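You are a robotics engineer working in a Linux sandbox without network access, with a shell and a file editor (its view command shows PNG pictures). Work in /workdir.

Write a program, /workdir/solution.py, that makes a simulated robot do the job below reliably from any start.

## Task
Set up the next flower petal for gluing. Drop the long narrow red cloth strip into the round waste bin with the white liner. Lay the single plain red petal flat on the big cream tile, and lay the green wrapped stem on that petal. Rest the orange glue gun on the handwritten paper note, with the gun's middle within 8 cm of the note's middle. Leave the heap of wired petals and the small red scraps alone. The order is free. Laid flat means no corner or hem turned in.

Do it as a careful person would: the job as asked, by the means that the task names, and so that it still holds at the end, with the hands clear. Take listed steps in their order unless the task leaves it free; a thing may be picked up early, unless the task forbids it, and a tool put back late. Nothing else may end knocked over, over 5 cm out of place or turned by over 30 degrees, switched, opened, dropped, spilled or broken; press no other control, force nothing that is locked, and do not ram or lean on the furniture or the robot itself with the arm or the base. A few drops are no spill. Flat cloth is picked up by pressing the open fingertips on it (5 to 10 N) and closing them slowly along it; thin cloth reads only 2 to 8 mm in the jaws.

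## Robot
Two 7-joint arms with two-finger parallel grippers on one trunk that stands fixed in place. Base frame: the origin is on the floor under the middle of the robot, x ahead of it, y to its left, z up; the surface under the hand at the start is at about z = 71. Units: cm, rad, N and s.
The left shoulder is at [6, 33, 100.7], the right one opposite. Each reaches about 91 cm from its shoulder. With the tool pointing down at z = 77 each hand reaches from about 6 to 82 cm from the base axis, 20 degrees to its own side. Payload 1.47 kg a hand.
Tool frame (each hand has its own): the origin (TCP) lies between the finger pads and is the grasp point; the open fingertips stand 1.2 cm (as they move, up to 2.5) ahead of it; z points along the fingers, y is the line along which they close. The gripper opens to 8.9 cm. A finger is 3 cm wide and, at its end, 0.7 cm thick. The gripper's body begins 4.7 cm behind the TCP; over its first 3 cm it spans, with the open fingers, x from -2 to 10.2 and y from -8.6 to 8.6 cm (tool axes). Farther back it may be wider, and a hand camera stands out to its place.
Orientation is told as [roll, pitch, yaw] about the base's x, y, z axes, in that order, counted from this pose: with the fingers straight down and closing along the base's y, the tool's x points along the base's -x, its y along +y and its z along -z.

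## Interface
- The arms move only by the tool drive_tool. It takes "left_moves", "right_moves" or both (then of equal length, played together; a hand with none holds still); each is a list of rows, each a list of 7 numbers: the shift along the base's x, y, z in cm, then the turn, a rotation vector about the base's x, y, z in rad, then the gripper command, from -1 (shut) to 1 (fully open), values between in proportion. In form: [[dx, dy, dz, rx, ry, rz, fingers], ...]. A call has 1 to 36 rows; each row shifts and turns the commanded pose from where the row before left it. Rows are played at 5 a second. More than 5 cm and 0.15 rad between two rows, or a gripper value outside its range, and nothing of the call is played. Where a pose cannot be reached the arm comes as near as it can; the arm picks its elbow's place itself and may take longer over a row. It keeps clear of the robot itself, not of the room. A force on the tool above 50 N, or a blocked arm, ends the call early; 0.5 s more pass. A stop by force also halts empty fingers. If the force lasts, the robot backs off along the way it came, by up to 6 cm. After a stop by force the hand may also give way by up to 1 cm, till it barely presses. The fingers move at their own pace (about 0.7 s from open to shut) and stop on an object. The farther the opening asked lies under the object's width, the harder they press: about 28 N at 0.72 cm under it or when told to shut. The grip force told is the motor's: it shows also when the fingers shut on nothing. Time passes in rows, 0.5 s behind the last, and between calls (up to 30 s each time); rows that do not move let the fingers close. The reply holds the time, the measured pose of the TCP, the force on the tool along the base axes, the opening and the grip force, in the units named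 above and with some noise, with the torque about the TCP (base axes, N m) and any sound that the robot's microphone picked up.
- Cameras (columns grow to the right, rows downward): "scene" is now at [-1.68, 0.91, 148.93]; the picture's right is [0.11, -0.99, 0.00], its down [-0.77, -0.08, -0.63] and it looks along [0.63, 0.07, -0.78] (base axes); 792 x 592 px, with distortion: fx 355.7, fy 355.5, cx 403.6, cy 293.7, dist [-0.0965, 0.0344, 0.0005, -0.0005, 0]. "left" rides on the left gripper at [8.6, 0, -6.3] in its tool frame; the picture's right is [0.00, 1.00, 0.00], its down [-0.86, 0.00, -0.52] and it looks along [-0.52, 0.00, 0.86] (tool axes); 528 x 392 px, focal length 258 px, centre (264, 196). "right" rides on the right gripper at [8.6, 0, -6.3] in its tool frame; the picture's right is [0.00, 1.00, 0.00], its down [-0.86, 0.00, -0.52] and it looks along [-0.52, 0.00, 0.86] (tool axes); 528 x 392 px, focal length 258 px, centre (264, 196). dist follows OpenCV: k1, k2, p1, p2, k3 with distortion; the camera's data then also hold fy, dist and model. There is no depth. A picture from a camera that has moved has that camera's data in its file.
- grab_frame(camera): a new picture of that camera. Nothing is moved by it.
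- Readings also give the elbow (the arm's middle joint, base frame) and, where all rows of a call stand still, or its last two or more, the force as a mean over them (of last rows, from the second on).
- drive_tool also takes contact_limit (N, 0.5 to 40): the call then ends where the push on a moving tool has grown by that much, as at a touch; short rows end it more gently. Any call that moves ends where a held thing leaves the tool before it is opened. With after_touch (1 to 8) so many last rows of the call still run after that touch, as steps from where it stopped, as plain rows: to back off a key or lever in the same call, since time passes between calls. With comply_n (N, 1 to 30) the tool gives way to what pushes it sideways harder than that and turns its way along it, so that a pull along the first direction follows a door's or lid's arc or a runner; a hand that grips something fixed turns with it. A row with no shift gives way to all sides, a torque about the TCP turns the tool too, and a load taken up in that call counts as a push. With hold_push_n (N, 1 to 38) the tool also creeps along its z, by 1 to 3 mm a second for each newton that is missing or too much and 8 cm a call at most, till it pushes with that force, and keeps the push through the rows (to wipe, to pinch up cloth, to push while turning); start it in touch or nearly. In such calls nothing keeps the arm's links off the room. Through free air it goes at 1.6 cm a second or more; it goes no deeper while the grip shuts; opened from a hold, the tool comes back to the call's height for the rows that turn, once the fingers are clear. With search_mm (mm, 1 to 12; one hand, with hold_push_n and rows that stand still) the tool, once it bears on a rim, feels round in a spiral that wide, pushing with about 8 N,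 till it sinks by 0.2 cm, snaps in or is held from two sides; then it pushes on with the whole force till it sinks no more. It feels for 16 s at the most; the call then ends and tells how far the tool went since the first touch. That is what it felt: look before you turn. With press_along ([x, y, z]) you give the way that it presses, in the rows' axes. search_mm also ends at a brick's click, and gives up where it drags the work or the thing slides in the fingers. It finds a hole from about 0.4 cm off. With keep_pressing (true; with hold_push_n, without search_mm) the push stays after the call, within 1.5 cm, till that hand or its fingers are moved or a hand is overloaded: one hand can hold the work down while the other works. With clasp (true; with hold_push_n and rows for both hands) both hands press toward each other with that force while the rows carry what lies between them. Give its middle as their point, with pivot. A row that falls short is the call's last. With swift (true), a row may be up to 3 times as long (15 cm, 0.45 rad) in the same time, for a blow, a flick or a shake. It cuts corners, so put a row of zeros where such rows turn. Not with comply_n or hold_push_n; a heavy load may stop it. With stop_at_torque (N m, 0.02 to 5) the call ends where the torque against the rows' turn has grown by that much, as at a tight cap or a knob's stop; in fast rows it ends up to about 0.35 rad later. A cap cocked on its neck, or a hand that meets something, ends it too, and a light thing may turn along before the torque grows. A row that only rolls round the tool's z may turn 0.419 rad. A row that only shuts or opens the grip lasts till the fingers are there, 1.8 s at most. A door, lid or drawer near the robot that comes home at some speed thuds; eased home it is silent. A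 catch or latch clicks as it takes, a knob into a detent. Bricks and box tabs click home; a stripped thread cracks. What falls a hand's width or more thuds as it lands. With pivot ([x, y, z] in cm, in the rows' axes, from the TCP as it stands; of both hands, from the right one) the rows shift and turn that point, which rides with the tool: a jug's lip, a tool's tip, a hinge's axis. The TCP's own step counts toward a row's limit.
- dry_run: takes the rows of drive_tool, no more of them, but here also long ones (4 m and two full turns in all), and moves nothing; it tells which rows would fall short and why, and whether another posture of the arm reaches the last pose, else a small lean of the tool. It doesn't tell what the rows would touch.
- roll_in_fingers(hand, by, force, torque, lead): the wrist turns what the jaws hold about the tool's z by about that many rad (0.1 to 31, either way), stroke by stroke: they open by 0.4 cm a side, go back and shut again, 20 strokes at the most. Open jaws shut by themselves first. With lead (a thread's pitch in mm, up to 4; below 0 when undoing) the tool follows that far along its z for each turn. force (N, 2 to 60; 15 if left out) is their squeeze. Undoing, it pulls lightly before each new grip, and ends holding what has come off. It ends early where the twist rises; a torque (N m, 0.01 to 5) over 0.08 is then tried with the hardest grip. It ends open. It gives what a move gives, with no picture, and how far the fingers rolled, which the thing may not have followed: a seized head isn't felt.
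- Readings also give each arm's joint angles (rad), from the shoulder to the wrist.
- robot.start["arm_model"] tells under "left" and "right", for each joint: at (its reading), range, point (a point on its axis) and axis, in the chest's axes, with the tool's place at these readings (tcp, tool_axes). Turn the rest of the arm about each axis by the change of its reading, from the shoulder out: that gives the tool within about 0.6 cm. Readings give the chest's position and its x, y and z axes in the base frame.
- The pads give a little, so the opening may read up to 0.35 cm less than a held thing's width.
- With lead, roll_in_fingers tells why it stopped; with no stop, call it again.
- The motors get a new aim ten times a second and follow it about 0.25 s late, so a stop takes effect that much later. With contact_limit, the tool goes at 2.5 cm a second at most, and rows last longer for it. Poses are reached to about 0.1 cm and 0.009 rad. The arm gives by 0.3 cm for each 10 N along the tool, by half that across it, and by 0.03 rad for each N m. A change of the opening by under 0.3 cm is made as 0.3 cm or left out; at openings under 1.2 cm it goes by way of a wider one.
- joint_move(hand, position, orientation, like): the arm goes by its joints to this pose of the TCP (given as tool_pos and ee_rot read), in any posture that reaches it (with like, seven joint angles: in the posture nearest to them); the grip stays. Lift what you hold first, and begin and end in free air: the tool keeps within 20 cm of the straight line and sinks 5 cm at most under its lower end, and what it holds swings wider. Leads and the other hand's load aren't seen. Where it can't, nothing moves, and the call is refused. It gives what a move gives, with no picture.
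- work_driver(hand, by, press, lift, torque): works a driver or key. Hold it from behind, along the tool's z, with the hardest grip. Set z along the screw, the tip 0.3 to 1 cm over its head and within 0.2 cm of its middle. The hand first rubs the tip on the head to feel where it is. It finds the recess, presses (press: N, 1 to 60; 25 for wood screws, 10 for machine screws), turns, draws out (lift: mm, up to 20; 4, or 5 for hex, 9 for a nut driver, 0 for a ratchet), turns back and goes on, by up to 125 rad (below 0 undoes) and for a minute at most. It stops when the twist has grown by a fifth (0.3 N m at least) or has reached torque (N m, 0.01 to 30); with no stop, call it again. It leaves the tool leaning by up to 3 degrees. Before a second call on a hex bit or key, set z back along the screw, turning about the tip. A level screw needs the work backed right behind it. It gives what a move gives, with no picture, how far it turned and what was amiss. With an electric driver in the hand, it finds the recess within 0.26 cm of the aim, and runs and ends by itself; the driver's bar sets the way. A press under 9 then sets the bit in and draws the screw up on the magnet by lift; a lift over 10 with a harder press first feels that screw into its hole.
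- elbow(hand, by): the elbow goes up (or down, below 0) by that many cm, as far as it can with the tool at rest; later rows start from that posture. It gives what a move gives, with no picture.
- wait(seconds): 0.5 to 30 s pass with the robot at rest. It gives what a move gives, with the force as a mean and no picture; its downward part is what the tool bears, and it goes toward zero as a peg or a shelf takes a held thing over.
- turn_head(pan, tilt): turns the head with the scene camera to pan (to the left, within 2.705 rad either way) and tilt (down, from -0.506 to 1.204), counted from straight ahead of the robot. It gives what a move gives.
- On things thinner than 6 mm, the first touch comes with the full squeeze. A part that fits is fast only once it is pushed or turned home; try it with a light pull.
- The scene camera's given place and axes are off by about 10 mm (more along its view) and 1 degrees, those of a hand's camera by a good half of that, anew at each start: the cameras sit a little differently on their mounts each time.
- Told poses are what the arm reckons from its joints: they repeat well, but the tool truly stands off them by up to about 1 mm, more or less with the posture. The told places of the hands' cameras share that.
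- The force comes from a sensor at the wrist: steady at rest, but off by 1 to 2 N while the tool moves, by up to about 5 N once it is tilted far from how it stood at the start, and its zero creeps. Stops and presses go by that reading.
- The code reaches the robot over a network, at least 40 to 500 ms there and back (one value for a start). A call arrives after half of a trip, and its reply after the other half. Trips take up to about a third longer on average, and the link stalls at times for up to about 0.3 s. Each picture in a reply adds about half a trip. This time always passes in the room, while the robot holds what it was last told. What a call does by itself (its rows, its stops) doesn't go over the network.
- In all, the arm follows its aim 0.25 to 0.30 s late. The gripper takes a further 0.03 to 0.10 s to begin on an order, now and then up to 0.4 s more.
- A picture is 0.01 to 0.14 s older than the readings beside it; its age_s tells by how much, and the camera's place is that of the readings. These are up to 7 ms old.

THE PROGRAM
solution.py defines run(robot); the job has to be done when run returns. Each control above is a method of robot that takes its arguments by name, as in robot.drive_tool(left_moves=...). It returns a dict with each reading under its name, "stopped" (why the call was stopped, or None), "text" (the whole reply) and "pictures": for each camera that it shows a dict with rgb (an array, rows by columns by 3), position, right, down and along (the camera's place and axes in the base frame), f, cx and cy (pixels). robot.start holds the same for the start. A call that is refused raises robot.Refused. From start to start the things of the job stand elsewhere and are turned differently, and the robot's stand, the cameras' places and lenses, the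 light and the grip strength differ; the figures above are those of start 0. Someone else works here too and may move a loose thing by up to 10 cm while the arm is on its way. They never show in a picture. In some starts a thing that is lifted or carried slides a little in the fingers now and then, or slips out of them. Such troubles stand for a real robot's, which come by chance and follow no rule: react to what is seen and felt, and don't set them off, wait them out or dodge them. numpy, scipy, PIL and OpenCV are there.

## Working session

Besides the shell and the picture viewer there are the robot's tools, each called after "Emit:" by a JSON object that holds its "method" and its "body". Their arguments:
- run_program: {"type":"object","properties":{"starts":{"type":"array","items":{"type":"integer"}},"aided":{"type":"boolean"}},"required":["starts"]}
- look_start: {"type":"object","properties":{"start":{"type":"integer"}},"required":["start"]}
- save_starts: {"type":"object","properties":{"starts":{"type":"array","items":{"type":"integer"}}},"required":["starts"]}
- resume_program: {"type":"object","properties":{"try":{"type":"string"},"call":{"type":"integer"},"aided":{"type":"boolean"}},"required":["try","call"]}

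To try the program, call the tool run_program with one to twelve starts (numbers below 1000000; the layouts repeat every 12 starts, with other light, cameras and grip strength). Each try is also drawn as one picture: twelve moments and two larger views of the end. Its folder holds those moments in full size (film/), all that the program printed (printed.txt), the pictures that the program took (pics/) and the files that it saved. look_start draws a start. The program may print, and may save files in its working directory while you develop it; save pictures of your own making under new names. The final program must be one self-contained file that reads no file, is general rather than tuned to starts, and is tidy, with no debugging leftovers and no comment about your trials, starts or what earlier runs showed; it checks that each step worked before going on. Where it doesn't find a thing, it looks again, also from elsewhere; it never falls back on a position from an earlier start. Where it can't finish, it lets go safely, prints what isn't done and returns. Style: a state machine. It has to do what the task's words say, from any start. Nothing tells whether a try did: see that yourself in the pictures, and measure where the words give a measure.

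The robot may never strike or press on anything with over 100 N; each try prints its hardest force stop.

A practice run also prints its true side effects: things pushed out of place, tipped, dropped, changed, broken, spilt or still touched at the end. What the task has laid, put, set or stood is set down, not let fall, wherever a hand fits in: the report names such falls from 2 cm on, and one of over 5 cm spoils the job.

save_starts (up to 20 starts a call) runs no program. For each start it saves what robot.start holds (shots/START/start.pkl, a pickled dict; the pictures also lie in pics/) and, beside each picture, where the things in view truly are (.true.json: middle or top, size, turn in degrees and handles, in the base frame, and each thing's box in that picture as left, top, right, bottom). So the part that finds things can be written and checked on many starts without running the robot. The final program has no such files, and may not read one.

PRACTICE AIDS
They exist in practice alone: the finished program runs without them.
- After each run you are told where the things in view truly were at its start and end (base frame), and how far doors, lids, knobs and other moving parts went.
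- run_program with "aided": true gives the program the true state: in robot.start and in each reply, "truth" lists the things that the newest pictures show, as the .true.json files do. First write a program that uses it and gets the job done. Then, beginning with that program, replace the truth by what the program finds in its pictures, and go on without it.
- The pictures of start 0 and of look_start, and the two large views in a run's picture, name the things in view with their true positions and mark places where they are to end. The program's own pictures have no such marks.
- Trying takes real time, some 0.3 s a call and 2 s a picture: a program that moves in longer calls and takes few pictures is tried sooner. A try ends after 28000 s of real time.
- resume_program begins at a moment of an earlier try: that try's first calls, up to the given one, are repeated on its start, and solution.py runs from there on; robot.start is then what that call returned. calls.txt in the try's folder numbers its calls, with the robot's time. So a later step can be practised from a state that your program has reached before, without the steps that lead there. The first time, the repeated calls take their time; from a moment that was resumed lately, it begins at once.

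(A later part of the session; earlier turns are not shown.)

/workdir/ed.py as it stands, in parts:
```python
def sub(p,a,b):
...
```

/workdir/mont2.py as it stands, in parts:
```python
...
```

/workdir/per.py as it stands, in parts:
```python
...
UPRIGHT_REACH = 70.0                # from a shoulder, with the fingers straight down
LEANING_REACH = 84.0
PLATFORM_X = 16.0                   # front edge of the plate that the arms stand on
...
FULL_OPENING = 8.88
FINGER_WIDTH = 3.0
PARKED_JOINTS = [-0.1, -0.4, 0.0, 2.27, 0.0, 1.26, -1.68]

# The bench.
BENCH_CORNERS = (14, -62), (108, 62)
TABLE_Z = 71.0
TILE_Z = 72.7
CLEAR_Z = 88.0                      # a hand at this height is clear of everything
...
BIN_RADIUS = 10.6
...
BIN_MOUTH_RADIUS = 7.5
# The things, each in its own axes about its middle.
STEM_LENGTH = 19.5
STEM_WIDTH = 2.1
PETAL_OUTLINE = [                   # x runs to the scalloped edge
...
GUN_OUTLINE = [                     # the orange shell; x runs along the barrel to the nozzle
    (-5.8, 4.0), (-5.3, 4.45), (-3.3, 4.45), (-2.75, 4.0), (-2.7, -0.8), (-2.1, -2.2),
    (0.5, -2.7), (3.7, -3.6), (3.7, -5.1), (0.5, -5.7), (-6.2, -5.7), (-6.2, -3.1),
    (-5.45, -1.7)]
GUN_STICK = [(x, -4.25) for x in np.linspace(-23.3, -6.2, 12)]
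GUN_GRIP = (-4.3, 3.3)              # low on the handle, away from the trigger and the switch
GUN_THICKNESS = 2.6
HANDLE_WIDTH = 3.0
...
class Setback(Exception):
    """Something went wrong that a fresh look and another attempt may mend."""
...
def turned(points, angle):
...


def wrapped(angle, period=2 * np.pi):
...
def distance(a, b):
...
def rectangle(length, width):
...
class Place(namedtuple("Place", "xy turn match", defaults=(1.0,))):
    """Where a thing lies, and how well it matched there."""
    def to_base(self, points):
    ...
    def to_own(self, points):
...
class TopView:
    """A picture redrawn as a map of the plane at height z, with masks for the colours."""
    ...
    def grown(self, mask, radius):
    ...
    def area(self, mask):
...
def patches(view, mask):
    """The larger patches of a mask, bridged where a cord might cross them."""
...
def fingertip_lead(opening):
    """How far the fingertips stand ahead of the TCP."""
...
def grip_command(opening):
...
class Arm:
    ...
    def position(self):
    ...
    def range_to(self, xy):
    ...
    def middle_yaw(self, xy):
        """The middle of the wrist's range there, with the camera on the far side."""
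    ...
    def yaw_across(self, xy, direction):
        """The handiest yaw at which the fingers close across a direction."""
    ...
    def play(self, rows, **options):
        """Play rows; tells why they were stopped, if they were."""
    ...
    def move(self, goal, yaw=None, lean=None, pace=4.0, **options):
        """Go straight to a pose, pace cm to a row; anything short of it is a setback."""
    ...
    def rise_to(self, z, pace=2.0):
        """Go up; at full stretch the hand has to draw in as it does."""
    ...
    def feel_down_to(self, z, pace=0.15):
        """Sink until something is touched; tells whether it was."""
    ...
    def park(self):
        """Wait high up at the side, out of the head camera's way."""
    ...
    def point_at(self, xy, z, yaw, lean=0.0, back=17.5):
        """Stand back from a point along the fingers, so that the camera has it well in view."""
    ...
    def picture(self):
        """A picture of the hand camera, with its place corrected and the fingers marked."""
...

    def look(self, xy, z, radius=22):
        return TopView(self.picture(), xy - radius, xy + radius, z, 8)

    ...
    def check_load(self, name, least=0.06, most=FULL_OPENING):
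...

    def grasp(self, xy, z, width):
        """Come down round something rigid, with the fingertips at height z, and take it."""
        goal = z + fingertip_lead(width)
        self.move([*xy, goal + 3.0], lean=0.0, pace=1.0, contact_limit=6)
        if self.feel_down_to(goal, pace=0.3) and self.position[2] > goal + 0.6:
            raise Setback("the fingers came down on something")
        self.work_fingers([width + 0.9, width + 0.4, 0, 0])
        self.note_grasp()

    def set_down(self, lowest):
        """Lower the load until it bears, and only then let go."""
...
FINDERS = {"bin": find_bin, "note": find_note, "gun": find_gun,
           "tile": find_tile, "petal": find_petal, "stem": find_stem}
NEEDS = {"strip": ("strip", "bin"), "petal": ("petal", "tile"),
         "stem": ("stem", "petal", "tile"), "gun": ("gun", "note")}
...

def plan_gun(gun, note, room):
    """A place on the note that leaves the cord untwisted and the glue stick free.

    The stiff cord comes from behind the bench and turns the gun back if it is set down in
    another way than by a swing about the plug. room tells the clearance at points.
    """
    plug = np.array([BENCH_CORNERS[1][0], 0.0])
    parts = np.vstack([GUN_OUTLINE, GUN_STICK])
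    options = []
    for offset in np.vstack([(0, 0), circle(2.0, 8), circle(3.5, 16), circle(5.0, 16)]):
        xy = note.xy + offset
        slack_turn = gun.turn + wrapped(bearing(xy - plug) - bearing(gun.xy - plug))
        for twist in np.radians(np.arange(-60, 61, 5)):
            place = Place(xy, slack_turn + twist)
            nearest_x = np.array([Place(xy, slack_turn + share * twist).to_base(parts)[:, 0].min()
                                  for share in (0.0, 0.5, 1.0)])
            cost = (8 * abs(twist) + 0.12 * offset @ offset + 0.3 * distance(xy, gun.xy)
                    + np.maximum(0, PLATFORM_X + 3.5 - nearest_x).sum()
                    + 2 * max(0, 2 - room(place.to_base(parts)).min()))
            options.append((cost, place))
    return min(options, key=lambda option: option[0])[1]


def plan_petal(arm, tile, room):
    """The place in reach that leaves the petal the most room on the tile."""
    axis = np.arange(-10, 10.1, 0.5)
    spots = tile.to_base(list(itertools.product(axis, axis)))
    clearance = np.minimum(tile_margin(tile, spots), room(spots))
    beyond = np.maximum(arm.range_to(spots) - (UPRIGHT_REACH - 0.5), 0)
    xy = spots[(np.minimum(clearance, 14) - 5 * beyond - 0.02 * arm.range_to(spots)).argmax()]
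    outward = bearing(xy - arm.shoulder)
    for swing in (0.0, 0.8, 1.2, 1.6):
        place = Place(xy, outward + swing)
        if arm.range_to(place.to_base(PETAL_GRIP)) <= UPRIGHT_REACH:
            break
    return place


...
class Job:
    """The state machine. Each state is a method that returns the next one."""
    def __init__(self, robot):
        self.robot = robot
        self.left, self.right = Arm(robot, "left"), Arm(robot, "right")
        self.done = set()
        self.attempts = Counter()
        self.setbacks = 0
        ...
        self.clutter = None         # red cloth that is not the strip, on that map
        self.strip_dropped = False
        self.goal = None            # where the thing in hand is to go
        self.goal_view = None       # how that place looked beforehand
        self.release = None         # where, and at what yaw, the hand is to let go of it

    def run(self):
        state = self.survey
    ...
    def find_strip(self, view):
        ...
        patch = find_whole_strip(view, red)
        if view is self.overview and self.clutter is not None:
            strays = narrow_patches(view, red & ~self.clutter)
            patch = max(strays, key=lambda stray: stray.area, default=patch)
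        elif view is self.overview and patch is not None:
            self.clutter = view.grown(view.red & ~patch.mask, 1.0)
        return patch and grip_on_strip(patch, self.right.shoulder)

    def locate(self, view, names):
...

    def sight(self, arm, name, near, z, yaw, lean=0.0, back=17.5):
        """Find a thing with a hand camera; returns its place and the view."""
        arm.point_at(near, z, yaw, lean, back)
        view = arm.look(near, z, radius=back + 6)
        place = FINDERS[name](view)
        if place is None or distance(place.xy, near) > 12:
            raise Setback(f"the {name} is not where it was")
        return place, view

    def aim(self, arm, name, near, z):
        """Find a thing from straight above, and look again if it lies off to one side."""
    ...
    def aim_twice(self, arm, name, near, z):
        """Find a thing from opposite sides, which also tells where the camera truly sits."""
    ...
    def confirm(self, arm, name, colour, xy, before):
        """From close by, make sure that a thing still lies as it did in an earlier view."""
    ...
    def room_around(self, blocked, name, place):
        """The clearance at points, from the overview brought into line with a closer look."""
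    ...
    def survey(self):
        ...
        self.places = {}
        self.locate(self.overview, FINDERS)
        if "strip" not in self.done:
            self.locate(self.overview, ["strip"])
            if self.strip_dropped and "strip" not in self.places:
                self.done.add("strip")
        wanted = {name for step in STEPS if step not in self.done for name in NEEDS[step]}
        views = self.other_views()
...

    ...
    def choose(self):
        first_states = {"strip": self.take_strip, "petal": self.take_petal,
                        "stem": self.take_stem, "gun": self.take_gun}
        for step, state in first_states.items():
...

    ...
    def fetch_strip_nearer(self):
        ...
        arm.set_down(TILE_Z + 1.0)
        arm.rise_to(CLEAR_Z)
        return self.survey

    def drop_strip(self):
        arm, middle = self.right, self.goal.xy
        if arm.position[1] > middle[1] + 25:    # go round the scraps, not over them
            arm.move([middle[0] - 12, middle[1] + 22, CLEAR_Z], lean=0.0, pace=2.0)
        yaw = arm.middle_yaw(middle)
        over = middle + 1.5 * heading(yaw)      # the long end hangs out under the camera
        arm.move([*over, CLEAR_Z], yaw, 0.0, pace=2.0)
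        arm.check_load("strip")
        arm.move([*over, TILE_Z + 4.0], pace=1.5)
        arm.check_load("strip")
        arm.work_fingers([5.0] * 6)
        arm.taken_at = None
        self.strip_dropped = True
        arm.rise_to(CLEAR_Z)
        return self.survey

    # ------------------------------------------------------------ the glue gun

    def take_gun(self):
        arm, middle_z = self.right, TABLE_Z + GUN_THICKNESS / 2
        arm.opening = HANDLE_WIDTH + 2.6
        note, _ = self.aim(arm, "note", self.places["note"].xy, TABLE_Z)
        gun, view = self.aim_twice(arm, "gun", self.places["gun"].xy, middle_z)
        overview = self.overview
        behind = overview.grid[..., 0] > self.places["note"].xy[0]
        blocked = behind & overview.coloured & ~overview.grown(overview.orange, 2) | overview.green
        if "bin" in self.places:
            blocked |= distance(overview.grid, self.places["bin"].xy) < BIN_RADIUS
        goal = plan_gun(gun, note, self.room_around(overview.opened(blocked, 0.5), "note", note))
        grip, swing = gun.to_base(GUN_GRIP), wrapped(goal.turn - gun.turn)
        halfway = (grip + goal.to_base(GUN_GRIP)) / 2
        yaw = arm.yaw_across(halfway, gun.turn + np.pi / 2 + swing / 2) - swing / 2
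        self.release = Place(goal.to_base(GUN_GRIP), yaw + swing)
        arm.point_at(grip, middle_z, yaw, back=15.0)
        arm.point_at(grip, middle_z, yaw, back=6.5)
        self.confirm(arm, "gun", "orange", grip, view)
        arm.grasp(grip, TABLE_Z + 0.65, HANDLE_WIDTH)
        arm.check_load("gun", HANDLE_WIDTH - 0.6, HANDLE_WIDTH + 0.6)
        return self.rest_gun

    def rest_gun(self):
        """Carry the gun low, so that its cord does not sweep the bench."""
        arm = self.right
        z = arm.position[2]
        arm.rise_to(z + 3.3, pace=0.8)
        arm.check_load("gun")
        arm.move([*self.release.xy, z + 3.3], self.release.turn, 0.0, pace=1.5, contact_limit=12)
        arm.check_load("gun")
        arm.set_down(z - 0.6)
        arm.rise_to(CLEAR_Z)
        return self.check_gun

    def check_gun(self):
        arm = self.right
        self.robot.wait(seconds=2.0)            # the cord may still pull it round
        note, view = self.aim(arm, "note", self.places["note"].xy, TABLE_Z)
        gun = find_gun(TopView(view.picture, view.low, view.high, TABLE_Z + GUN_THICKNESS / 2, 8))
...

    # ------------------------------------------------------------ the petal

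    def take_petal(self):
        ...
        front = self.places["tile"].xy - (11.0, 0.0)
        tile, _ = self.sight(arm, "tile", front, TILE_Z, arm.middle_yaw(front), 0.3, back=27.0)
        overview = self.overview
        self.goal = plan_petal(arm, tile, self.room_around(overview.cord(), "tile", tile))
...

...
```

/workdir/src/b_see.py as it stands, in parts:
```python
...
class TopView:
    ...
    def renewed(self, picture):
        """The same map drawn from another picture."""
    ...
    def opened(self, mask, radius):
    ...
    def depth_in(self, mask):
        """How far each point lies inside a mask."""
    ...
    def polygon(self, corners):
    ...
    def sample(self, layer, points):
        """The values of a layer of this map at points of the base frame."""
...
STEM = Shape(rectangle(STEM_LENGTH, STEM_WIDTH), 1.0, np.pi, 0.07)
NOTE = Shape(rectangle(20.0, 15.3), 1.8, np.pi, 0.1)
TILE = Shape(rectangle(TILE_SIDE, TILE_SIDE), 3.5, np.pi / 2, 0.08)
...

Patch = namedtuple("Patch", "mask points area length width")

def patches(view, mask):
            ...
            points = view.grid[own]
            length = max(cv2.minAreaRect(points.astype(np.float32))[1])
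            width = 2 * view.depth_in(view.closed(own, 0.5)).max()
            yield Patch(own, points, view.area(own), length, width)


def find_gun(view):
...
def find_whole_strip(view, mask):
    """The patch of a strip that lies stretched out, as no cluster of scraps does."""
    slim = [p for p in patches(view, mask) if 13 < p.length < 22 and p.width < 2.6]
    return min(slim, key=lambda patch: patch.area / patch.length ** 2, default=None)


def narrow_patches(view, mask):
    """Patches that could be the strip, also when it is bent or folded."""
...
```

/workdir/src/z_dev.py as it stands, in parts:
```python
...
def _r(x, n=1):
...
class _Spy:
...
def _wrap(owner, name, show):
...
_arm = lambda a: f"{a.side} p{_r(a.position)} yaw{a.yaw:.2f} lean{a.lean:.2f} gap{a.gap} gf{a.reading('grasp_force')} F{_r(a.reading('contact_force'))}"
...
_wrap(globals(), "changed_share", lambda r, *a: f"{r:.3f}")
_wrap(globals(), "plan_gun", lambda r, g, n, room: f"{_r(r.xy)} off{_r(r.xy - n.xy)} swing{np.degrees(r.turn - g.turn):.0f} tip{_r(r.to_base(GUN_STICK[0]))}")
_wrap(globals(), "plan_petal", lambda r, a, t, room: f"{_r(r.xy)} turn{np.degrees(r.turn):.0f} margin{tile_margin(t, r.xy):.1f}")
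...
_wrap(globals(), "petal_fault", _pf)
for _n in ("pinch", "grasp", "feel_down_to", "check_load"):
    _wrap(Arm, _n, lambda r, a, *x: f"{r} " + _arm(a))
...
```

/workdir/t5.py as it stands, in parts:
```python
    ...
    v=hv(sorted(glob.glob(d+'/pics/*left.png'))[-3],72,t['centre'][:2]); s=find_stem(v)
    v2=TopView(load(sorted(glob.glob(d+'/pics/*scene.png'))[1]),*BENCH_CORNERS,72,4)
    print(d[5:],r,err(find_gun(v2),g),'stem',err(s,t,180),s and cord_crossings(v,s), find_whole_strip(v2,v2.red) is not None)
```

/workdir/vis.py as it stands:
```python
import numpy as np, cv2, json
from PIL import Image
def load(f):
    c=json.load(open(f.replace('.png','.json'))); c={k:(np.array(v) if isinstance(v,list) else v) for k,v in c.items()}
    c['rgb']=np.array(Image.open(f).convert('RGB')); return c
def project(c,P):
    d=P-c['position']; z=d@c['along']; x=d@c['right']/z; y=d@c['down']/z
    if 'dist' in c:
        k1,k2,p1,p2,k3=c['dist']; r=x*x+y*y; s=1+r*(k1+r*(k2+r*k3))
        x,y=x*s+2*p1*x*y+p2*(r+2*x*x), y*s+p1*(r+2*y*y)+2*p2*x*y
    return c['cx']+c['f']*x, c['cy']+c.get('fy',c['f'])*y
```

View /workdir/tmp/m.png

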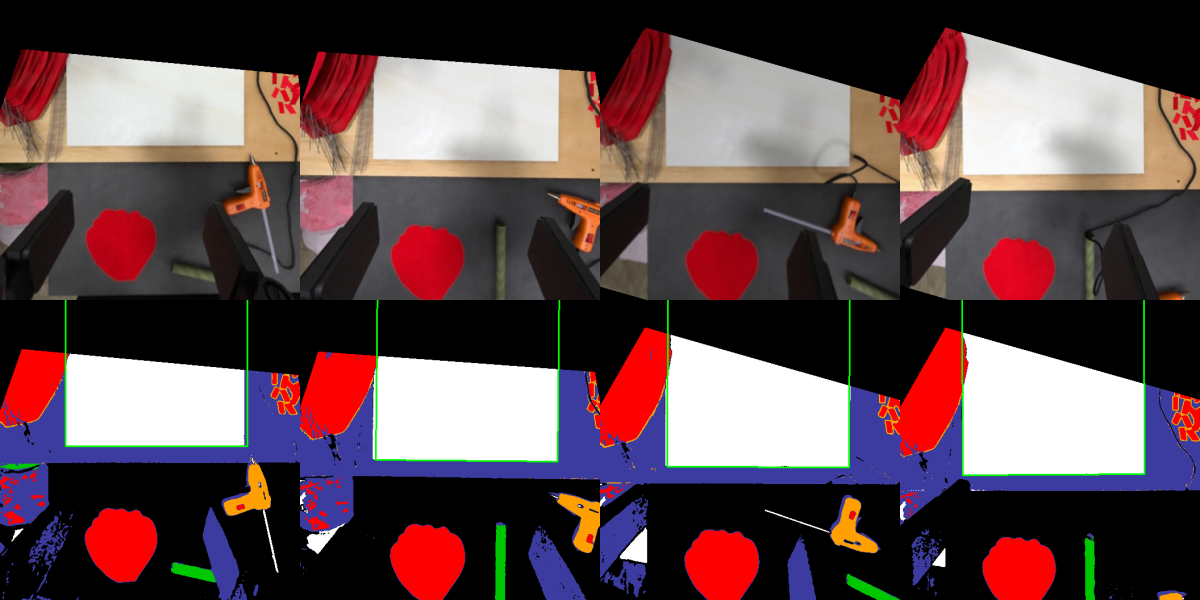

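```bash
cd /workdir
cat ed.py src/z_x1.py; cat > t9.py <<'EOF'
import glob
from per import *
from vis import load
fs=[sorted(glob.glob(d+'/pics/*scene.png'))[1] for d in sorted(glob.glob('runs/0*_start*')) if len(glob.glob(d+'/pics/*scene.png'))>1]+sorted(glob.glob('shots/*/pics/000_scene.png'))
for f in fs:
    v=TopView(load(f),*BENCH_CORNERS,72,4)
    out=[]
    for p in patches(v,v.red):
        if p.area<70 and p.length>9:
            r=cv2.minAreaRect(p.points.astype(np.float32))[1]
            ring=v.grown(p.mask,2.0)&~v.grown(p.mask,1.0)
            out.append(f'a{p.area:.0f} l{p.length:.0f} w{p.width:.1f} b{min(r):.1f} pale{v.area(ring&v.pale)/v.area(ring):.2f}')
    print(f.split('/')[1],' | '.join(out))
EOF
python3 t9.py
```

```text
def sub(p,a,b):
    p='/workdir/src/'+p; s=open(p).read(); assert s.count(a)==1,(p,a,s.count(a)); open(p,'w').write(s.replace(a,b))

def run(robot):
    arm = Arm(robot, "left"); arm.yaw = 3.14 + wrapped(arm.yaw - 3.14); arm.opening = 0
    def st(tag):
        r = robot.grab_frame(camera="left"); t = [t for t in r["truth"] if t["name"] == "plain petal"][0]
        print(tag, t["centre"], "top", t["top_z"], t["lies_open"], [c[2] for c in t["own_corners"]])
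    spot = arm.position[:2].copy(); out = -heading(arm.yaw)
    arm.feel_down_to(TILE_Z + 1.5); arm.work_fingers([0] * 5, push=4)
    arm.work_fingers(np.arange(1.3, 4.5, 0.4), push=4); st("open4")
    arm.work_fingers(np.arange(4.5, 7, 0.4), push=4); st("open7")
    arm.rise_to(80); st("up"); robot.wait(seconds=5); st("later")
    for d in (3, -3):
        arm.opening = 1.3; arm.move([*spot + d * out, 77.5]); arm.feel_down_to(74); arm.work_fingers([1.3] * 5, push=6); st(f"press{d}")
        arm.work_fingers(np.arange(1.7, 6.5, 0.4), push=6); st("spread"); arm.rise_to(80); robot.wait(seconds=3); st("up")
    for d in (3, 0):
        arm.opening = 0; arm.move([*spot + d * out, 77.5]); arm.feel_down_to(74); arm.work_fingers([0] * 10, push=15); arm.rise_to(80); robot.wait(seconds=3); st(f"stamp{d}")
002_start0 a27 l9 w2.5 b7.1 pale0.00 | a20 l17 w1.5 b1.3 pale1.00
003_start0 a27 l9 w2.5 b7.1 pale0.00 | a21 l17 w1.5 b1.3 pale1.00
003_start1 a22 l17 w1.5 b1.4 pale1.00
003_start10 a43 l15 w2.6 b7.4 pale0.00 | a22 l17 w1.5 b1.3 pale1.00
003_start3 a50 l15 w2.9 b7.7 pale0.00 | a24 l17 w1.5 b1.5 pale1.00
004_start1 a28 l9 w2.5 b7.2 pale0.00 | a22 l16 w1.5 b1.3 pale1.00
004_start2 a50 l15 w4.2 b7.5 pale0.00 | a24 l17 w1.5 b1.4 pale1.00 | a34 l14 w2.9 b3.0 pale0.00
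004_start3 a50 l15 w3.0 b7.6 pale0.00 | a24 l17 w1.5 b1.4 pale1.00
004_start7 a48 l15 w2.9 b7.6 pale0.00 | a24 l17 w1.5 b1.4 pale1.00
004_start8 a34 l10 w2.7 b7.6 pale0.00 | a25 l18 w1.5 b1.4 pale1.00
004_start9 a35 l14 w2.6 b7.0 pale0.00 | a20 l16 w1.5 b1.3 pale1.00 | a45 l11 w5.1 b5.0 pale0.19 | a42 l10 w7.7 b6.6 pale0.54
005_start14 a56 l15 w3.1 b7.9 pale0.00 | a26 l18 w1.6 b1.5 pale1.00
005_start15 a50 l15 w3.0 b7.4 pale0.00 | a24 l17 w1.5 b1.4 pale1.00
005_start19 a39 l14 w2.5 b7.2 pale0.00 | a21 l17 w1.5 b1.3 pale1.00
005_start21 a27 l9 w2.6 b7.3 pale0.00 | a22 l17 w1.5 b1.3 pale1.00
005_start23 a51 l15 w2.9 b7.8 pale0.00 | a24 l17 w1.5 b1.4 pale1.00
006_start0 a27 l9 w2.6 b7.0 pale0.00 | a20 l17 w1.5 b1.2 pale1.00
006_start6 a55 l15 w2.9 b7.9 pale0.00 | a25 l18 w1.6 b1.4 pale1.00
006_start9 a35 l14 w2.6 b7.0 pale0.00 | a20 l16 w1.5 b1.3 pale1.00
007_start0 a27 l9 w2.6 b7.0 pale0.00 | a20 l17 w1.5 b1.2 pale1.00
007_start6 a55 l15 w2.9 b8.0 pale0.00 | a25 l18 w1.5 b1.4 pale1.00
008_start0 a20 l17 w1.5 b1.2 pale1.00
009_start6 a54 l15 w2.9 b7.9 pale0.00 | a25 l18 w1.5 b1.5 pale1.00
009_start7 a49 l15 w2.9 b7.6 pale0.00 | a23 l17 w1.5 b1.4 pale1.00
010_start7 a47 l15 w2.9 b7.6 pale0.00 | a23 l17 w1.5 b1.4 pale1.00
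012_start2 a50 l15 w3.2 b7.5 pale0.00 | a24 l17 w1.5 b1.4 pale1.00
012_start3 a51 l15 w3.0 b7.7 pale0.00 | a24 l17 w1.5 b1.4 pale1.00
012_start9 a35 l14 w2.6 b7.0 pale0.00 | a20 l16 w1.5 b1.3 pale1.00
0 a28 l9 w2.5 b7.1 pale0.00 | a21 l17 w1.5 b1.3 pale1.00
1 a28 l9 w2.6 b7.2 pale0.00 | a22 l17 w1.5 b1.3 pale1.00
10 a44 l15 w2.7 b7.4 pale0.00 | a22 l17 w1.5 b1.3 pale1.00
11 a32 l14 w2.6 b5.5 pale0.00 | a23 l17 w1.5 b1.4 pale1.00
12 a42 l15 w2.6 b7.4 pale0.00 | a23 l17 w1.5 b1.3 pale1.00
13 a49 l15 w2.9 b7.5 pale0.00 | a24 l17 w1.5 b1.4 pale1.00
14 a38 l14 w4.2 b7.6 pale0.00 | a26 l18 w1.6 b1.5 pale1.00
15 a40 l11 w4.3 b7.3 pale0.00 | a24 l17 w1.5 b1.4 pale1.00
16 a45 l14 w2.9 b7.3 pale0.00 | a24 l17 w1.5 b1.4 pale1.00
17 a24 l17 w1.5 b1.4 pale1.00 | a53 l10 w6.2 b9.5 pale0.24
18 a27 l12 w2.1 b6.8 pale0.00 | a20 l16 w1.5 b1.3 pale1.00 | a68 l16 w6.4 b6.2 pale0.01
19 a41 l14 w2.7 b7.3 pale0.00 | a21 l17 w1.5 b1.3 pale1.00 | a41 l12 w4.4 b4.5 pale0.55 | a54 l11 w6.6 b7.6 pale0.28
2 a47 l15 w3.0 b7.5 pale0.12 | a23 l17 w1.5 b1.4 pale1.00
3 a50 l15 w2.9 b7.7 pale0.00 | a24 l17 w1.6 b1.5 pale1.00
4 a46 l15 w2.9 b7.6 pale0.00 | a24 l18 w1.5 b1.4 pale1.00
5 a41 l15 w2.7 b7.4 pale0.00 | a24 l18 w1.5 b1.4 pale1.00
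6 a56 l15 w3.1 b8.0 pale0.00 | a25 l18 w1.6 b1.4 pale1.00
7 a32 l9 w4.4 b7.6 pale0.01 | a24 l17 w1.5 b1.4 pale1.00 | a22 l9 w3.6 b3.6 pale0.43
8 a26 l18 w1.5 b1.5 pale1.00
9 a37 l14 w2.5 b7.1 pale0.00 | a20 l16 w1.5 b1.3 pale1.00
```

```bash
cd /workdir && python3 mont2.py 3 400 runs/012_start9/pics/038_right.png runs/012_start9/pics/042_right.png runs/012_start9/pics/008_right.png; ls runs/012_start9/film runs/012_start2/film
```

```text
runs/012_start2/film:
00_0s.png
01_16s.png
02_41s.png
03_59s.png
04_80s.png
05_100s.png
06_131s.png
07_150s.png
08_186s.png
09_227s.png
10_277s.png
11_302s.png

runs/012_start9/film:
00_0s.png
01_32s.png
02_68s.png
03_100s.png
04_134s.png
05_181s.png
06_213s.png
07_253s.png
08_333s.png
09_361s.png
10_408s.png
11_426s.png
```

View /workdir/tmp/m.png

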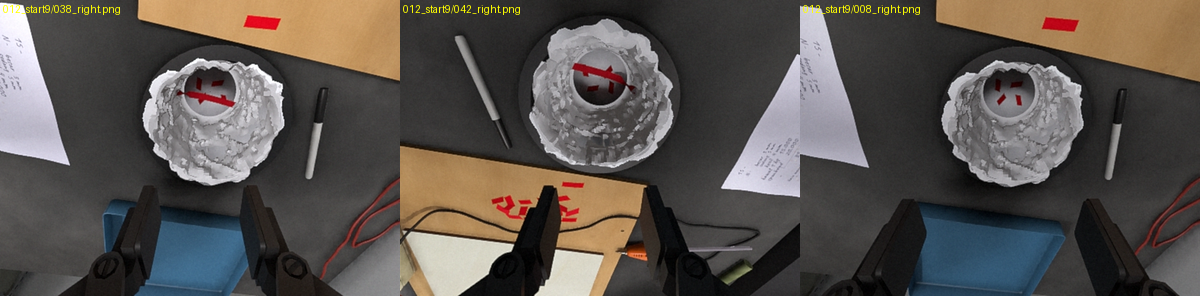

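```bash
cd /workdir && cat > tmp/e.py <<'EOF'
import sys; sys.path.insert(0,'/workdir')
from ed import sub
import re
sub('b_see.py','"mask points area length width")','"mask points area length breadth width")')
sub('b_see.py','''            length = max(cv2.minAreaRect(points.astype(np.float32))[1])
''','''            breadth, length = sorted(cv2.minAreaRect(points.astype(np.float32))[1])
''')
sub('b_see.py','view.area(own), length, width)','view.area(own), length, breadth, width)')
sub('b_see.py','''    slim = [p for p in patches(view, mask) if 13 < p.length < 22 and p.width < 2.6]
''','''    slim = [p for p in patches(view, mask) if 13 < p.length < 22 and p.breadth < 4 and p.width < 2.1]
''')
sub('d_job.py','''        if view is self.overview and self.clutter is not None:
            strays = narrow_patches(view, red & ~self.clutter)
            patch = max(strays, key=lambda stray: stray.area, default=patch)
        elif view is self.overview and patch is not None:
            self.clutter = view.grown(view.red & ~patch.mask, 1.0)
''','''        if view is self.overview and patch and self.clutter is None:
            self.clutter = view.grown(view.red & ~patch.mask, 1.0)
        if view is self.overview and not patch and self.clutter is not None:
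            apart = [p for p in narrow_patches(view, red) if self.clutter[p.mask].mean() < 0.3]
            strays = apart or narrow_patches(view, red & ~self.clutter)
            patch = max(strays, key=lambda stray: stray.area, default=None)
''')
sub('d_job.py','''    def sight(self, arm, name, near, z, yaw, lean=0.0, back=17.5):
        """Find a thing with a hand camera; returns its place and the view."""
        arm.point_at(near, z, yaw, lean, back)
        view = arm.look(near, z, radius=back + 6)
        place = FINDERS[name](view)
        if place is None or distance(place.xy, near) > 12:
            raise Setback(f"the {name} is not where it was")
        return place, view
''','''    def identify(self, view, name, near):
        place = FINDERS[name](view)
        if place is None or distance(place.xy, near) > 12:
            raise Setback(f"the {name} is not where it was")
        return place

    def sight(self, arm, name, near, z, yaw, lean=0.0):
        """Find a thing with a hand camera; returns its place and the view."""
        arm.point_at(near, z, yaw, lean)
        view = arm.look(near, z)
        return self.identify(view, name, near), view
''')
sub('c_arm.py','def look(self, xy, z, radius=22):','def look(self, xy, z, radius=23):')
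sub('d_job.py','''        tile, _ = self.sight(arm, "tile", front, TILE_Z, arm.middle_yaw(front), 0.3, back=27.0)
''','''        arm.point_at(front, TILE_Z, arm.middle_yaw(front), 0.3, back=27.0)
        tile = self.identify(arm.look(front, TILE_Z, radius=33), "tile", self.places["tile"].xy)
''')
sub('d_job.py','''        self.locate(self.overview, FINDERS)
        if "strip" not in self.done:
            self.locate(self.overview, ["strip"])
            if self.strip_dropped and "strip" not in self.places:
                self.done.add("strip")
''','''        self.locate(self.overview, [*FINDERS, "strip"])
''')
sub('d_job.py','''        self.strip_dropped = False
        self.goal = None ''','''        self.goal = None ''')
sub('d_job.py','''        self.strip_dropped = False
        grip = self.places["strip"]
        if self.right.range_to(grip.xy) > LEANING_REACH + 2:
            return self.fetch_strip_nearer
        self.goal, _ = self.aim_twice(self.right, "bin", self.places["bin"].xy, TILE_Z)
''','''        if self.right.range_to(self.places["strip"].xy) > LEANING_REACH + 2:
            return self.fetch_strip_nearer
        self.goal, self.goal_view = self.aim_twice(self.right, "bin", self.places["bin"].xy, TILE_Z)
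''')
sub('d_job.py','''        self.strip_dropped = True
        arm.rise_to(CLEAR_Z)
        return self.survey
''','''        arm.rise_to(CLEAR_Z)
        return self.check_strip

    def check_strip(self):
        """There is more red in the bin than before, and none hangs over its rim."""
        arm, middle, before = self.right, self.goal.xy, self.goal_view
        arm.point_at(middle, TILE_Z, arm.middle_yaw(middle) - np.pi / 2)
        after = before.renewed(arm.picture())
        radius = distance(after.grid, middle)
        inside, on_rim = (after.area(after.red & zone) - before.area(before.red & zone)
                          for zone in (radius < BIN_MOUTH_RADIUS, np.abs(radius - 9.5) < 1.5))
        if inside < 0.7 or on_rim > 1.0:
            raise Setback("the strip is not seen to lie in the bin")
        self.done.add("strip")
        return self.survey
''')
s=open('/workdir/src/d_job.py').read()
a=s.index('    # ------------------------------------------------------------ the glue gun'); b=s.index('    # ------------------------------------------------------------ the petal')
s=s[:a]+s[b:]
new='''    # ------------------------------------------------------------ the glue gun

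    def plan_rest(self, arm, gun, note):
        overview = self.overview
        behind = overview.grid[..., 0] > self.places["note"].xy[0]
        blocked = behind & overview.coloured & ~overview.grown(overview.orange, 2) | overview.green
        if "bin" in self.places:
            blocked |= distance(overview.grid, self.places["bin"].xy) < BIN_RADIUS
        room = self.room_around(overview.opened(blocked, 0.5), "note", note)
        return plan_gun(arm, gun, note, room)

    def hold_note(self):
        """The right hand holds the note against the cord's drag, if the left can bring the gun."""
        arm, self.holding_at = self.right, None
        arm.opening = 4.0
        self.goal, view = self.aim(arm, "note", self.places["note"].xy, TABLE_Z)
        gun = self.places["gun"]
        gun = gun._replace(xy=gun.xy + self.goal.xy - self.places["note"].xy)
        rest = self.plan_rest(self.left, gun, self.goal)
        stretch = max(self.left.range_to(place.to_base(GUN_GRIP)) for place in (gun, rest))
        spot = plan_hold(gun, rest, self.goal, view)
        if stretch < UPRIGHT_REACH + 0.5 and spot is not None:
            yaw = -1.5 * np.pi                  # the camera stands out to the right
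            arm.point_at(spot, TABLE_Z, yaw, back=15.0)
            arm.hold_down(spot, TABLE_Z)
            self.holding_at = spot
        return self.take_gun

    def take_gun(self):
        arm, middle_z = self.right if self.holding_at is None else self.left, TABLE_Z + GUN_THICKNESS / 2
        arm.opening = HANDLE_WIDTH + 2.6
        gun, view = self.aim_twice(arm, "gun", self.places["gun"].xy, middle_z)
        rest = self.plan_rest(arm, gun, self.goal)
        grip, swing = gun.to_base(GUN_GRIP), wrapped(rest.turn - gun.turn)
        halfway = (grip + rest.to_base(GUN_GRIP)) / 2
        yaw = arm.yaw_across(halfway, gun.turn + np.pi / 2 + swing / 2) - swing / 2
        self.release = Place(rest.to_base(GUN_GRIP), yaw + swing)
        self.carrier, self.route = arm, (gun, rest)
        arm.point_at(grip, middle_z, yaw, back=15.0)
        arm.point_at(grip, middle_z, yaw, back=6.5)
        self.confirm(arm, "gun", "orange", grip, view)
        arm.grasp(grip, TABLE_Z + 0.65, HANDLE_WIDTH)
        arm.check_load("gun", HANDLE_WIDTH - 0.6, HANDLE_WIDTH + 0.6)
        return self.rest_gun

    def rest_gun(self):
        """Carry the gun low, so that its cord does not sweep the bench."""
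        arm = self.carrier
        z = arm.position[2]
        arm.rise_to(z + 3.3, pace=0.8)
        arm.check_load("gun")
        if self.holding_at is not None:
            share = share_clear_of(self.holding_at, *self.route, arm.yaw)
            xy = arm.position[:2] + share * (self.release.xy - arm.position[:2])
            yaw = arm.yaw + share * (self.release.turn - arm.yaw)
            arm.move([*xy, z + 3.3], yaw, 0.0, pace=1.5, contact_limit=12)
            self.right.rise_to(TABLE_Z + 8.0, pace=1.0)
            self.right.move([*self.holding_at - (0, 12), CLEAR_Z])
        arm.move([*self.release.xy, z + 3.3], self.release.turn, 0.0, pace=1.5, contact_limit=12)
        arm.check_load("gun")
        arm.set_down(z - 0.6)
        arm.rise_to(CLEAR_Z)
        self.left.park()
        return self.check_gun

    def check_gun(self):
        arm = self.right
        self.robot.wait(seconds=2.0)            # the cord may still pull it round
        note, view = self.aim(arm, "note", self.goal.xy, TABLE_Z)
        gun = find_gun(TopView(view.picture, view.low, view.high, TABLE_Z + GUN_THICKNESS / 2, 8))
        if gun is None or distance(gun.xy, note.xy) > 6.5:
            raise Setback("the gun is not near the note's middle")
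        if gun.to_base(GUN_STICK)[:, 0].min() < PLATFORM_X + 0.8:
            raise Setback("the glue stick is too near the robot")
        self.done.add("gun")
        return self.survey

'''
s=s.replace('\ndef run(robot):',new+'\ndef run(robot):')
open('/workdir/src/d_job.py','w').write(s)
sub('d_job.py','"gun": self.take_gun}','"gun": self.hold_note}')
sub('d_job.py','def plan_gun(gun, note, room):','def plan_gun(arm, gun, note, room):')
sub('d_job.py','''                    + 2 * max(0, 2 - room(place.to_base(parts)).min()))
''','''                    + 2 * max(0, 2 - room(place.to_base(parts)).min())
                    + 5 * max(0, arm.range_to(place.to_base(GUN_GRIP)) - UPRIGHT_REACH))
''')
sub('d_job.py','''def plan_petal(''','''def share_clear_of(spot, gun, rest, yaw):
    """The share of the gun's way over which it and its hand keep clear of a hand on the note."""
    swing = wrapped(rest.turn - gun.turn)
    first, last = gun.to_base(GUN_GRIP), rest.to_base(GUN_GRIP)
    shares = np.linspace(0, 1, 41)
    for share, next_share in zip(shares, shares[1:]):
        hand = Place(first + next_share * (last - first), yaw + next_share * swing)
        parts = hand.xy + turned(np.vstack([GUN_OUTLINE, GUN_STICK]) - GUN_GRIP,
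                                 gun.turn + next_share * swing)
        if (hand.to_base(HAND_OUTLINE)[:, 1].min() < spot[1] + 6.0
                or (np.abs(parts - spot) < (5.5, 3.5)).all(axis=1).any()):
            return share
    return 1.0


def plan_hold(gun, rest, note, view):
    """A spot at the note's right edge that is free of the cord and long stays clear of the gun."""
    across = max(note.to_own([(0, 0)]) * 0 + np.eye(2) * NOTE_SIZE / 2, key=lambda half: abs(turned(half, note.turn)[1]))
    spots = note.to_base([(x, y) for x in np.linspace(-1, 1, 9) * (NOTE_SIZE[0] / 2 - 1.8)
                          for y in np.linspace(-1, 1, 7) * (NOTE_SIZE[1] / 2 - 1.8)])
    paper = view.depth_in(view.polygon(note.to_base(NOTE.outline)) & ~view.grown(view.opened(~view.pale, 0.15), 0.3))
    yaw = wrapped(gun.turn + np.pi / 2, np.pi) 
    options = []
    for spot in spots:
        if view.sample(paper, spot + [(-2.3, 0), (2.3, 0)]).min() > 1.4:
            share = max(share_clear_of(spot, gun, rest, yaw + turn) for turn in (0, np.pi))
            options.append((share - 0.002 * spot[1], share, spot))
    _, share, spot = max(options, key=lambda option: option[0], default=(0, 0, None))
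    return spot if share * distance(gun.xy, rest.xy) > 3.0 else None


def plan_petal(''')
s=open('/workdir/src/d_job.py').read()
s=re.sub(r'    across = max\(note.to_own.*\n','',s)
open('/workdir/src/d_job.py','w').write(s)
sub('d_job.py','''        yaw = arm.yaw_across(halfway, gun.turn + np.pi / 2 + swing / 2) - swing / 2
''','''        yaw = arm.yaw_across(halfway, gun.turn + np.pi / 2 + swing / 2) - swing / 2
        if self.holding_at is not None:
            usable = [y for y in yaw + np.pi * np.arange(-1, 2) if abs(y + swing / 2 - arm.middle_yaw(halfway)) < 2.6]
            yaw = max(usable, key=lambda y: share_clear_of(self.holding_at, gun, rest, y) - 0.01 * abs(y - yaw))
''')
sub('a_head.py','FINGER_WIDTH = 3.0\n','''FINGER_WIDTH = 3.0
HAND_OUTLINE = [(-10.2, -5.0), (-10.2, 5.0), (2.0, 8.6), (4.5, 0.0), (2.0, -8.6)]   # from above, at yaw 0
''')
sub('a_head.py','STEM_LENGTH = 19.5\n','NOTE_SIZE = (20.0, 15.3)\nSTEM_LENGTH = 19.5\n')
sub('b_see.py','rectangle(20.0, 15.3)','rectangle(*NOTE_SIZE)')
sub('c_arm.py','''    def grasp(self, xy, z, width):''','''    def hold_down(self, xy, z):
        """Press the fingertips lightly on something flat, until this hand is moved again."""
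        goal = z + fingertip_lead(self.opening)
        self.move([*xy, goal + 1.2], pace=1.5, contact_limit=8)
        if not self.feel_down_to(goal - 1.0) or self.position[2] > goal + 0.4:
            raise Setback("the fingers did not come down on the note")
        self.play([[0] * 6 + [grip_command(self.opening)]] * 5, hold_push_n=5, keep_pressing=True)

    def grasp(self, xy, z, width):''')
sub('z_dev.py','lambda r, g, n, room: f"{_r(r.xy)} off','lambda r, a, g, n, room: f"{a.side} {_r(r.xy)} off')
sub('z_dev.py','for _n in ("pinch",','_wrap(globals(), "plan_hold", lambda r, g, rest, n, v: r is not None and f"{_r(r - n.xy)}")\nfor _n in ("hold_down", "pinch",')
sub('z_dev.py','def run(robot):\n    Job(_Spy(robot)).run()','''_wrap(Arm, "move", lambda r, a, *x: _arm(a)) if globals().get("_MOVES") else None
def run(robot):
    job = Job(_Spy(robot))
    for _s in globals().get("_SKIP", ()):
        job.attempts[_s] = 99; NEEDS[_s] = ()
    job.run()''')
EOF
python3 tmp/e.py && cat > build.sh <<'EOF'
#!/bin/sh
# build.sh [dev [python line]] -> solution.py (dev adds the tracing wrapper)
cd /workdir
cat src/a_head.py src/b_see.py src/c_arm.py src/d_job.py > per.py
cp per.py solution.py
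python3 lint.py solution.py
[ -n "$2" ] && echo "$2" >> solution.py
[ -n "$1" ] && cat src/z_$1.py >> solution.py
exit 0
EOF
./build.sh dev '_SKIP=("strip","petal","stem"); _MOVES=1'; python3 -c "import solution"; rm -f log.txt
```

```text
unused local contour in __init__
unused globals []
unused methods []
long lines [23, 312, 626, 1046, 1054, 1055]
```

Emit:
{"method": "run_program", "body": {"starts": [9,2], "aided": true}}

```text
start 9: the program ran to its end; ended at 155 s after 65 calls; force stops 0; side effects: note was pushed out of place; picture: runs/013_start9/film.png
truly, at the start (base frame, cm): cloth strip middle [69.1, 18.2, 72.9], its own corners [[77.2, 21.2, 72.9], [60.6, 16.8, 72.8], [61.0, 15.4, 72.7], [77.6, 19.7, 72.8]], 100% lying open; waste bin middle [61.2, -24.2, 61.8], turned -90.0 degrees; plain petal middle [30.9, 35.0, 71.2], its own corners [[24.2, 39.7, 71.0], [21.7, 32.0, 71.0], [35.8, 28.3, 71.0], [38.0, 39.8, 71.0]], 100% lying open; work tile top [73.8, 27.0, 72.7], turned -90.0 degrees; wrapped flower stem middle [23.4, 13.8, 72.0], turned 76.0 degrees; hot glue gun middle [44.7, 8.1, 72.4], turned 13.0 degrees; handwritten note middle [31.0, -25.0, 71.0], its own corners [[22.5, -15.5, 71.0], [24.4, -34.5, 71.0], [39.7, -35.6, 71.0], [37.7, -14.5, 71.0]], 100% lying open; stem wire middle [60.3, 48.2, 72.1], turned -4.0 degrees; stem wire middle [61.1, 47.9, 72.1], turned -4.0 degrees; stem wire middle [60.3, 48.8, 72.1], turned -5.0 degrees; stem wire middle [60.0, 49.1, 72.1], turned -5.0 degrees; stem wire middle [61.1, 48.5, 72.1], turned -4.0 degrees; stem wire middle [60.6, 49.4, 72.1], turned -6.0 degrees; stem wire middle [60.6, 49.7, 72.1], turned -6.0 degrees; stem wire middle [60.0, 50.0, 72.1], turned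 -6.0 degrees; stem wire middle [59.0, 50.6, 72.1], turned -7.0 degrees
truly, at the end (base frame, cm): cloth strip middle [69.1, 18.2, 72.9], its own corners [[77.2, 21.2, 72.9], [60.6, 16.8, 72.8], [61.0, 15.4, 72.7], [77.6, 19.7, 72.8]], 100% lying open; waste bin middle [61.2, -24.2, 61.8], turned -90.0 degrees; plain petal middle [30.9, 35.0, 71.2], its own corners [[24.2, 39.7, 71.0], [21.7, 32.0, 71.0], [35.8, 28.3, 71.0], [38.0, 39.8, 71.0]], 100% lying open; work tile top [73.8, 27.0, 72.7], turned -90.0 degrees; wrapped flower stem middle [23.4, 13.8, 72.0], turned 76.0 degrees; hot glue gun middle [36.5, -29.6, 72.1], turned 43.0 degrees; handwritten note middle [38.9, -33.4, 71.0], its own corners [[27.5, -27.7, 71.0], [36.3, -44.7, 71.0], [50.9, -40.1, 71.0], [41.3, -21.2, 71.0]], 100% lying open; glue gun switch middle [32.7, -31.5, 73.9], turned to 12.0 degrees (shut -12.0, open 12.0); glue gun trigger middle [36.4, -31.4, 72.4], turned to -0.0 degrees (shut 0.0, open 22.0); glue stick in the gun middle [29.4, -42.3, 74.2], slid to 0.0 (shut 0.0, open 9.0); stem wire middle [60.3, 48.2, 72.1], turned -4.0 degrees; stem wire middle [60.0, 49.1, 72.1], turned -5.0 degrees; stem wire middle [60.3, 48.8, 72.1], turned -5.0 degrees; stem wire middle [59.0, 50.6, 72.1], turned -7.0 degrees; stem wire middle [58.9, 50.9, 72.1], turned -7.0 degrees; stem wire middle [61.1, 47.9, 72.1], turned -4.0 degrees
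truly, parts that move: glue gun switch turns from -12 (shut) to 12 (open) degrees: 12 at the start, 12 to 12 on the way, 12 at the end; glue gun trigger turns from 0 (shut) to 22 (open) degrees: -0 at the start, -0 to -0 on the way, -0 at the end; glue stick in the gun slides from 0 (shut) to 90 (open) mm: -0 at the start, -0 to -0 on the way, 0 at the end
Setback in check_gun: the gun is not near the note's middle
NOT DONE: drop the strip into the bin
NOT DONE: lay the petal flat on the tile
NOT DONE: lay the stem on the petal
Done: rest the glue gun on the note

start 2: the program ran to its end; ended at 160 s after 66 calls; force stops 0; side effects: note was pushed out of place; picture: runs/013_start2/film.png
truly, at the start (base frame, cm): cloth strip middle [74.1, 18.2, 72.9], its own corners [[82.2, 21.2, 72.9], [65.6, 16.8, 72.8], [66.0, 15.4, 72.7], [82.6, 19.7, 72.8]], 100% lying open; waste bin middle [66.2, -24.2, 61.8], turned -90.0 degrees; plain petal middle [35.9, 35.0, 71.2], its own corners [[29.2, 39.7, 71.0], [26.7, 32.0, 71.0], [40.8, 28.3, 71.0], [43.0, 39.8, 71.0]], 100% lying open; work tile top [78.8, 27.0, 72.7], turned -90.0 degrees; wrapped flower stem middle [35.0, 19.0, 72.0], turned 0.0 degrees; hot glue gun middle [45.5, 4.6, 72.3], turned 71.0 degrees; handwritten note middle [36.0, -25.0, 71.0], its own corners [[27.5, -15.5, 71.0], [29.5, -34.5, 71.0], [44.7, -35.6, 71.0], [42.7, -14.5, 71.0]], 100% lying open; glue gun switch middle [43.0, 0.9, 73.7], turned to 12.0 degrees (shut -12.0, open 12.0); glue stick in the gun middle [45.0, -10.1, 72.3], slid to 0.0 (shut 0.0, open 9.0); glue gun trigger middle [46.2, 3.0, 72.3], turned to -0.0 degrees (shut 0.0, open 22.0); glue gun cord middle [61.0, -6.2, 72.8]; cloth offcut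 middle [67.2, -4.2, 72.1], its own corners [[66.1, -5.8, 72.0], [68.4, -4.2, 72.1], [68.3, -2.7, 72.0], [66.0, -4.3, 72.0]], 100% lying open; cloth offcut middle [67.5, -2.1, 72.1], its own corners [[66.0, -2.9, 72.0], [68.8, -2.5, 72.1], [68.9, -1.2, 72.0], [66.1, -1.7, 72.0]], 100% lying open; cloth offcut middle [67.9, -10.9, 72.1], its own corners [[66.1, -11.7, 72.0], [69.6, -11.2, 72.0], [69.7, -10.1, 72.0], [66.2, -10.5, 72.0]], 100% lying open; cloth offcut middle [69.3, -5.1, 72.1], its own corners [[68.1, -5.4, 72.1], [70.6, -6.5, 72.2], [70.5, -4.9, 72.2], [68.0, -3.7, 72.0]], 100% lying open; cloth offcut middle [69.3, -7.4, 72.1], its own corners [[68.6, -8.3, 72.0], [70.9, -7.5, 72.1], [70.0, -6.5, 72.1], [67.8, -7.4, 72.0]], 100% lying open
truly, at the end (base frame, cm): cloth strip middle [74.1, 18.2, 72.9], its own corners [[82.2, 21.2, 72.9], [65.6, 16.8, 72.8], [66.0, 15.4, 72.7], [82.6, 19.7, 72.8]], 100% lying open; waste bin middle [66.2, -24.2, 61.8], turned -90.0 degrees; plain petal middle [35.9, 35.0, 71.2], its own corners [[29.2, 39.7, 71.0], [26.7, 32.0, 71.0], [40.8, 28.3, 71.0], [43.0, 39.8, 71.0]], 100% lying open; work tile top [78.8, 27.0, 72.7], turned -90.0 degrees; wrapped flower stem middle [35.0, 19.0, 72.0], turned 0.0 degrees; hot glue gun middle [40.5, -30.3, 72.3], turned 99.0 degrees; handwritten note middle [44.1, -33.2, 71.0], its own corners [[32.8, -27.0, 71.0], [41.0, -44.4, 71.0], [55.8, -40.3, 71.0], [46.9, -21.1, 71.0]], 100% lying open; glue gun switch middle [40.0, -34.7, 73.7], turned to 12.0 degrees (shut -12.0, open 12.0); glue gun trigger middle [41.9, -31.4, 72.4], turned to -0.0 degrees (shut 0.0, open 22.0); glue stick in the gun middle [47.0, -43.4, 72.4], slid to 0.0 (shut 0.0, open 9.0); stem wire middle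 [64.0, 50.6, 72.1], turned -7.0 degrees; stem wire middle [65.3, 48.2, 72.1], turned -4.0 degrees; stem wire middle [63.9, 50.9, 72.1], turned -7.0 degrees; stem wire middle [65.0, 49.1, 72.1], turned -5.0 degrees; stem wire middle [65.3, 48.8, 72.1], turned -5.0 degrees; stem wire middle [64.2, 51.2, 72.1], turned -7.0 degrees
truly, parts that move: glue gun switch turns from -12 (shut) to 12 (open) degrees: 12 at the start, 12 to 12 on the way, 12 at the end; glue stick in the gun slides from 0 (shut) to 90 (open) mm: 0 at the start, 0 to 0 on the way, 0 at the end; glue gun trigger turns from 0 (shut) to 22 (open) degrees: -0 at the start, -0 to -0 on the way, -0 at the end
Setback in check_gun: the gun is not near the note's middle
NOT DONE: drop the strip into the bin
NOT DONE: lay the petal flat on the tile
NOT DONE: lay the stem on the petal
Done: rest the glue gun on the note
```

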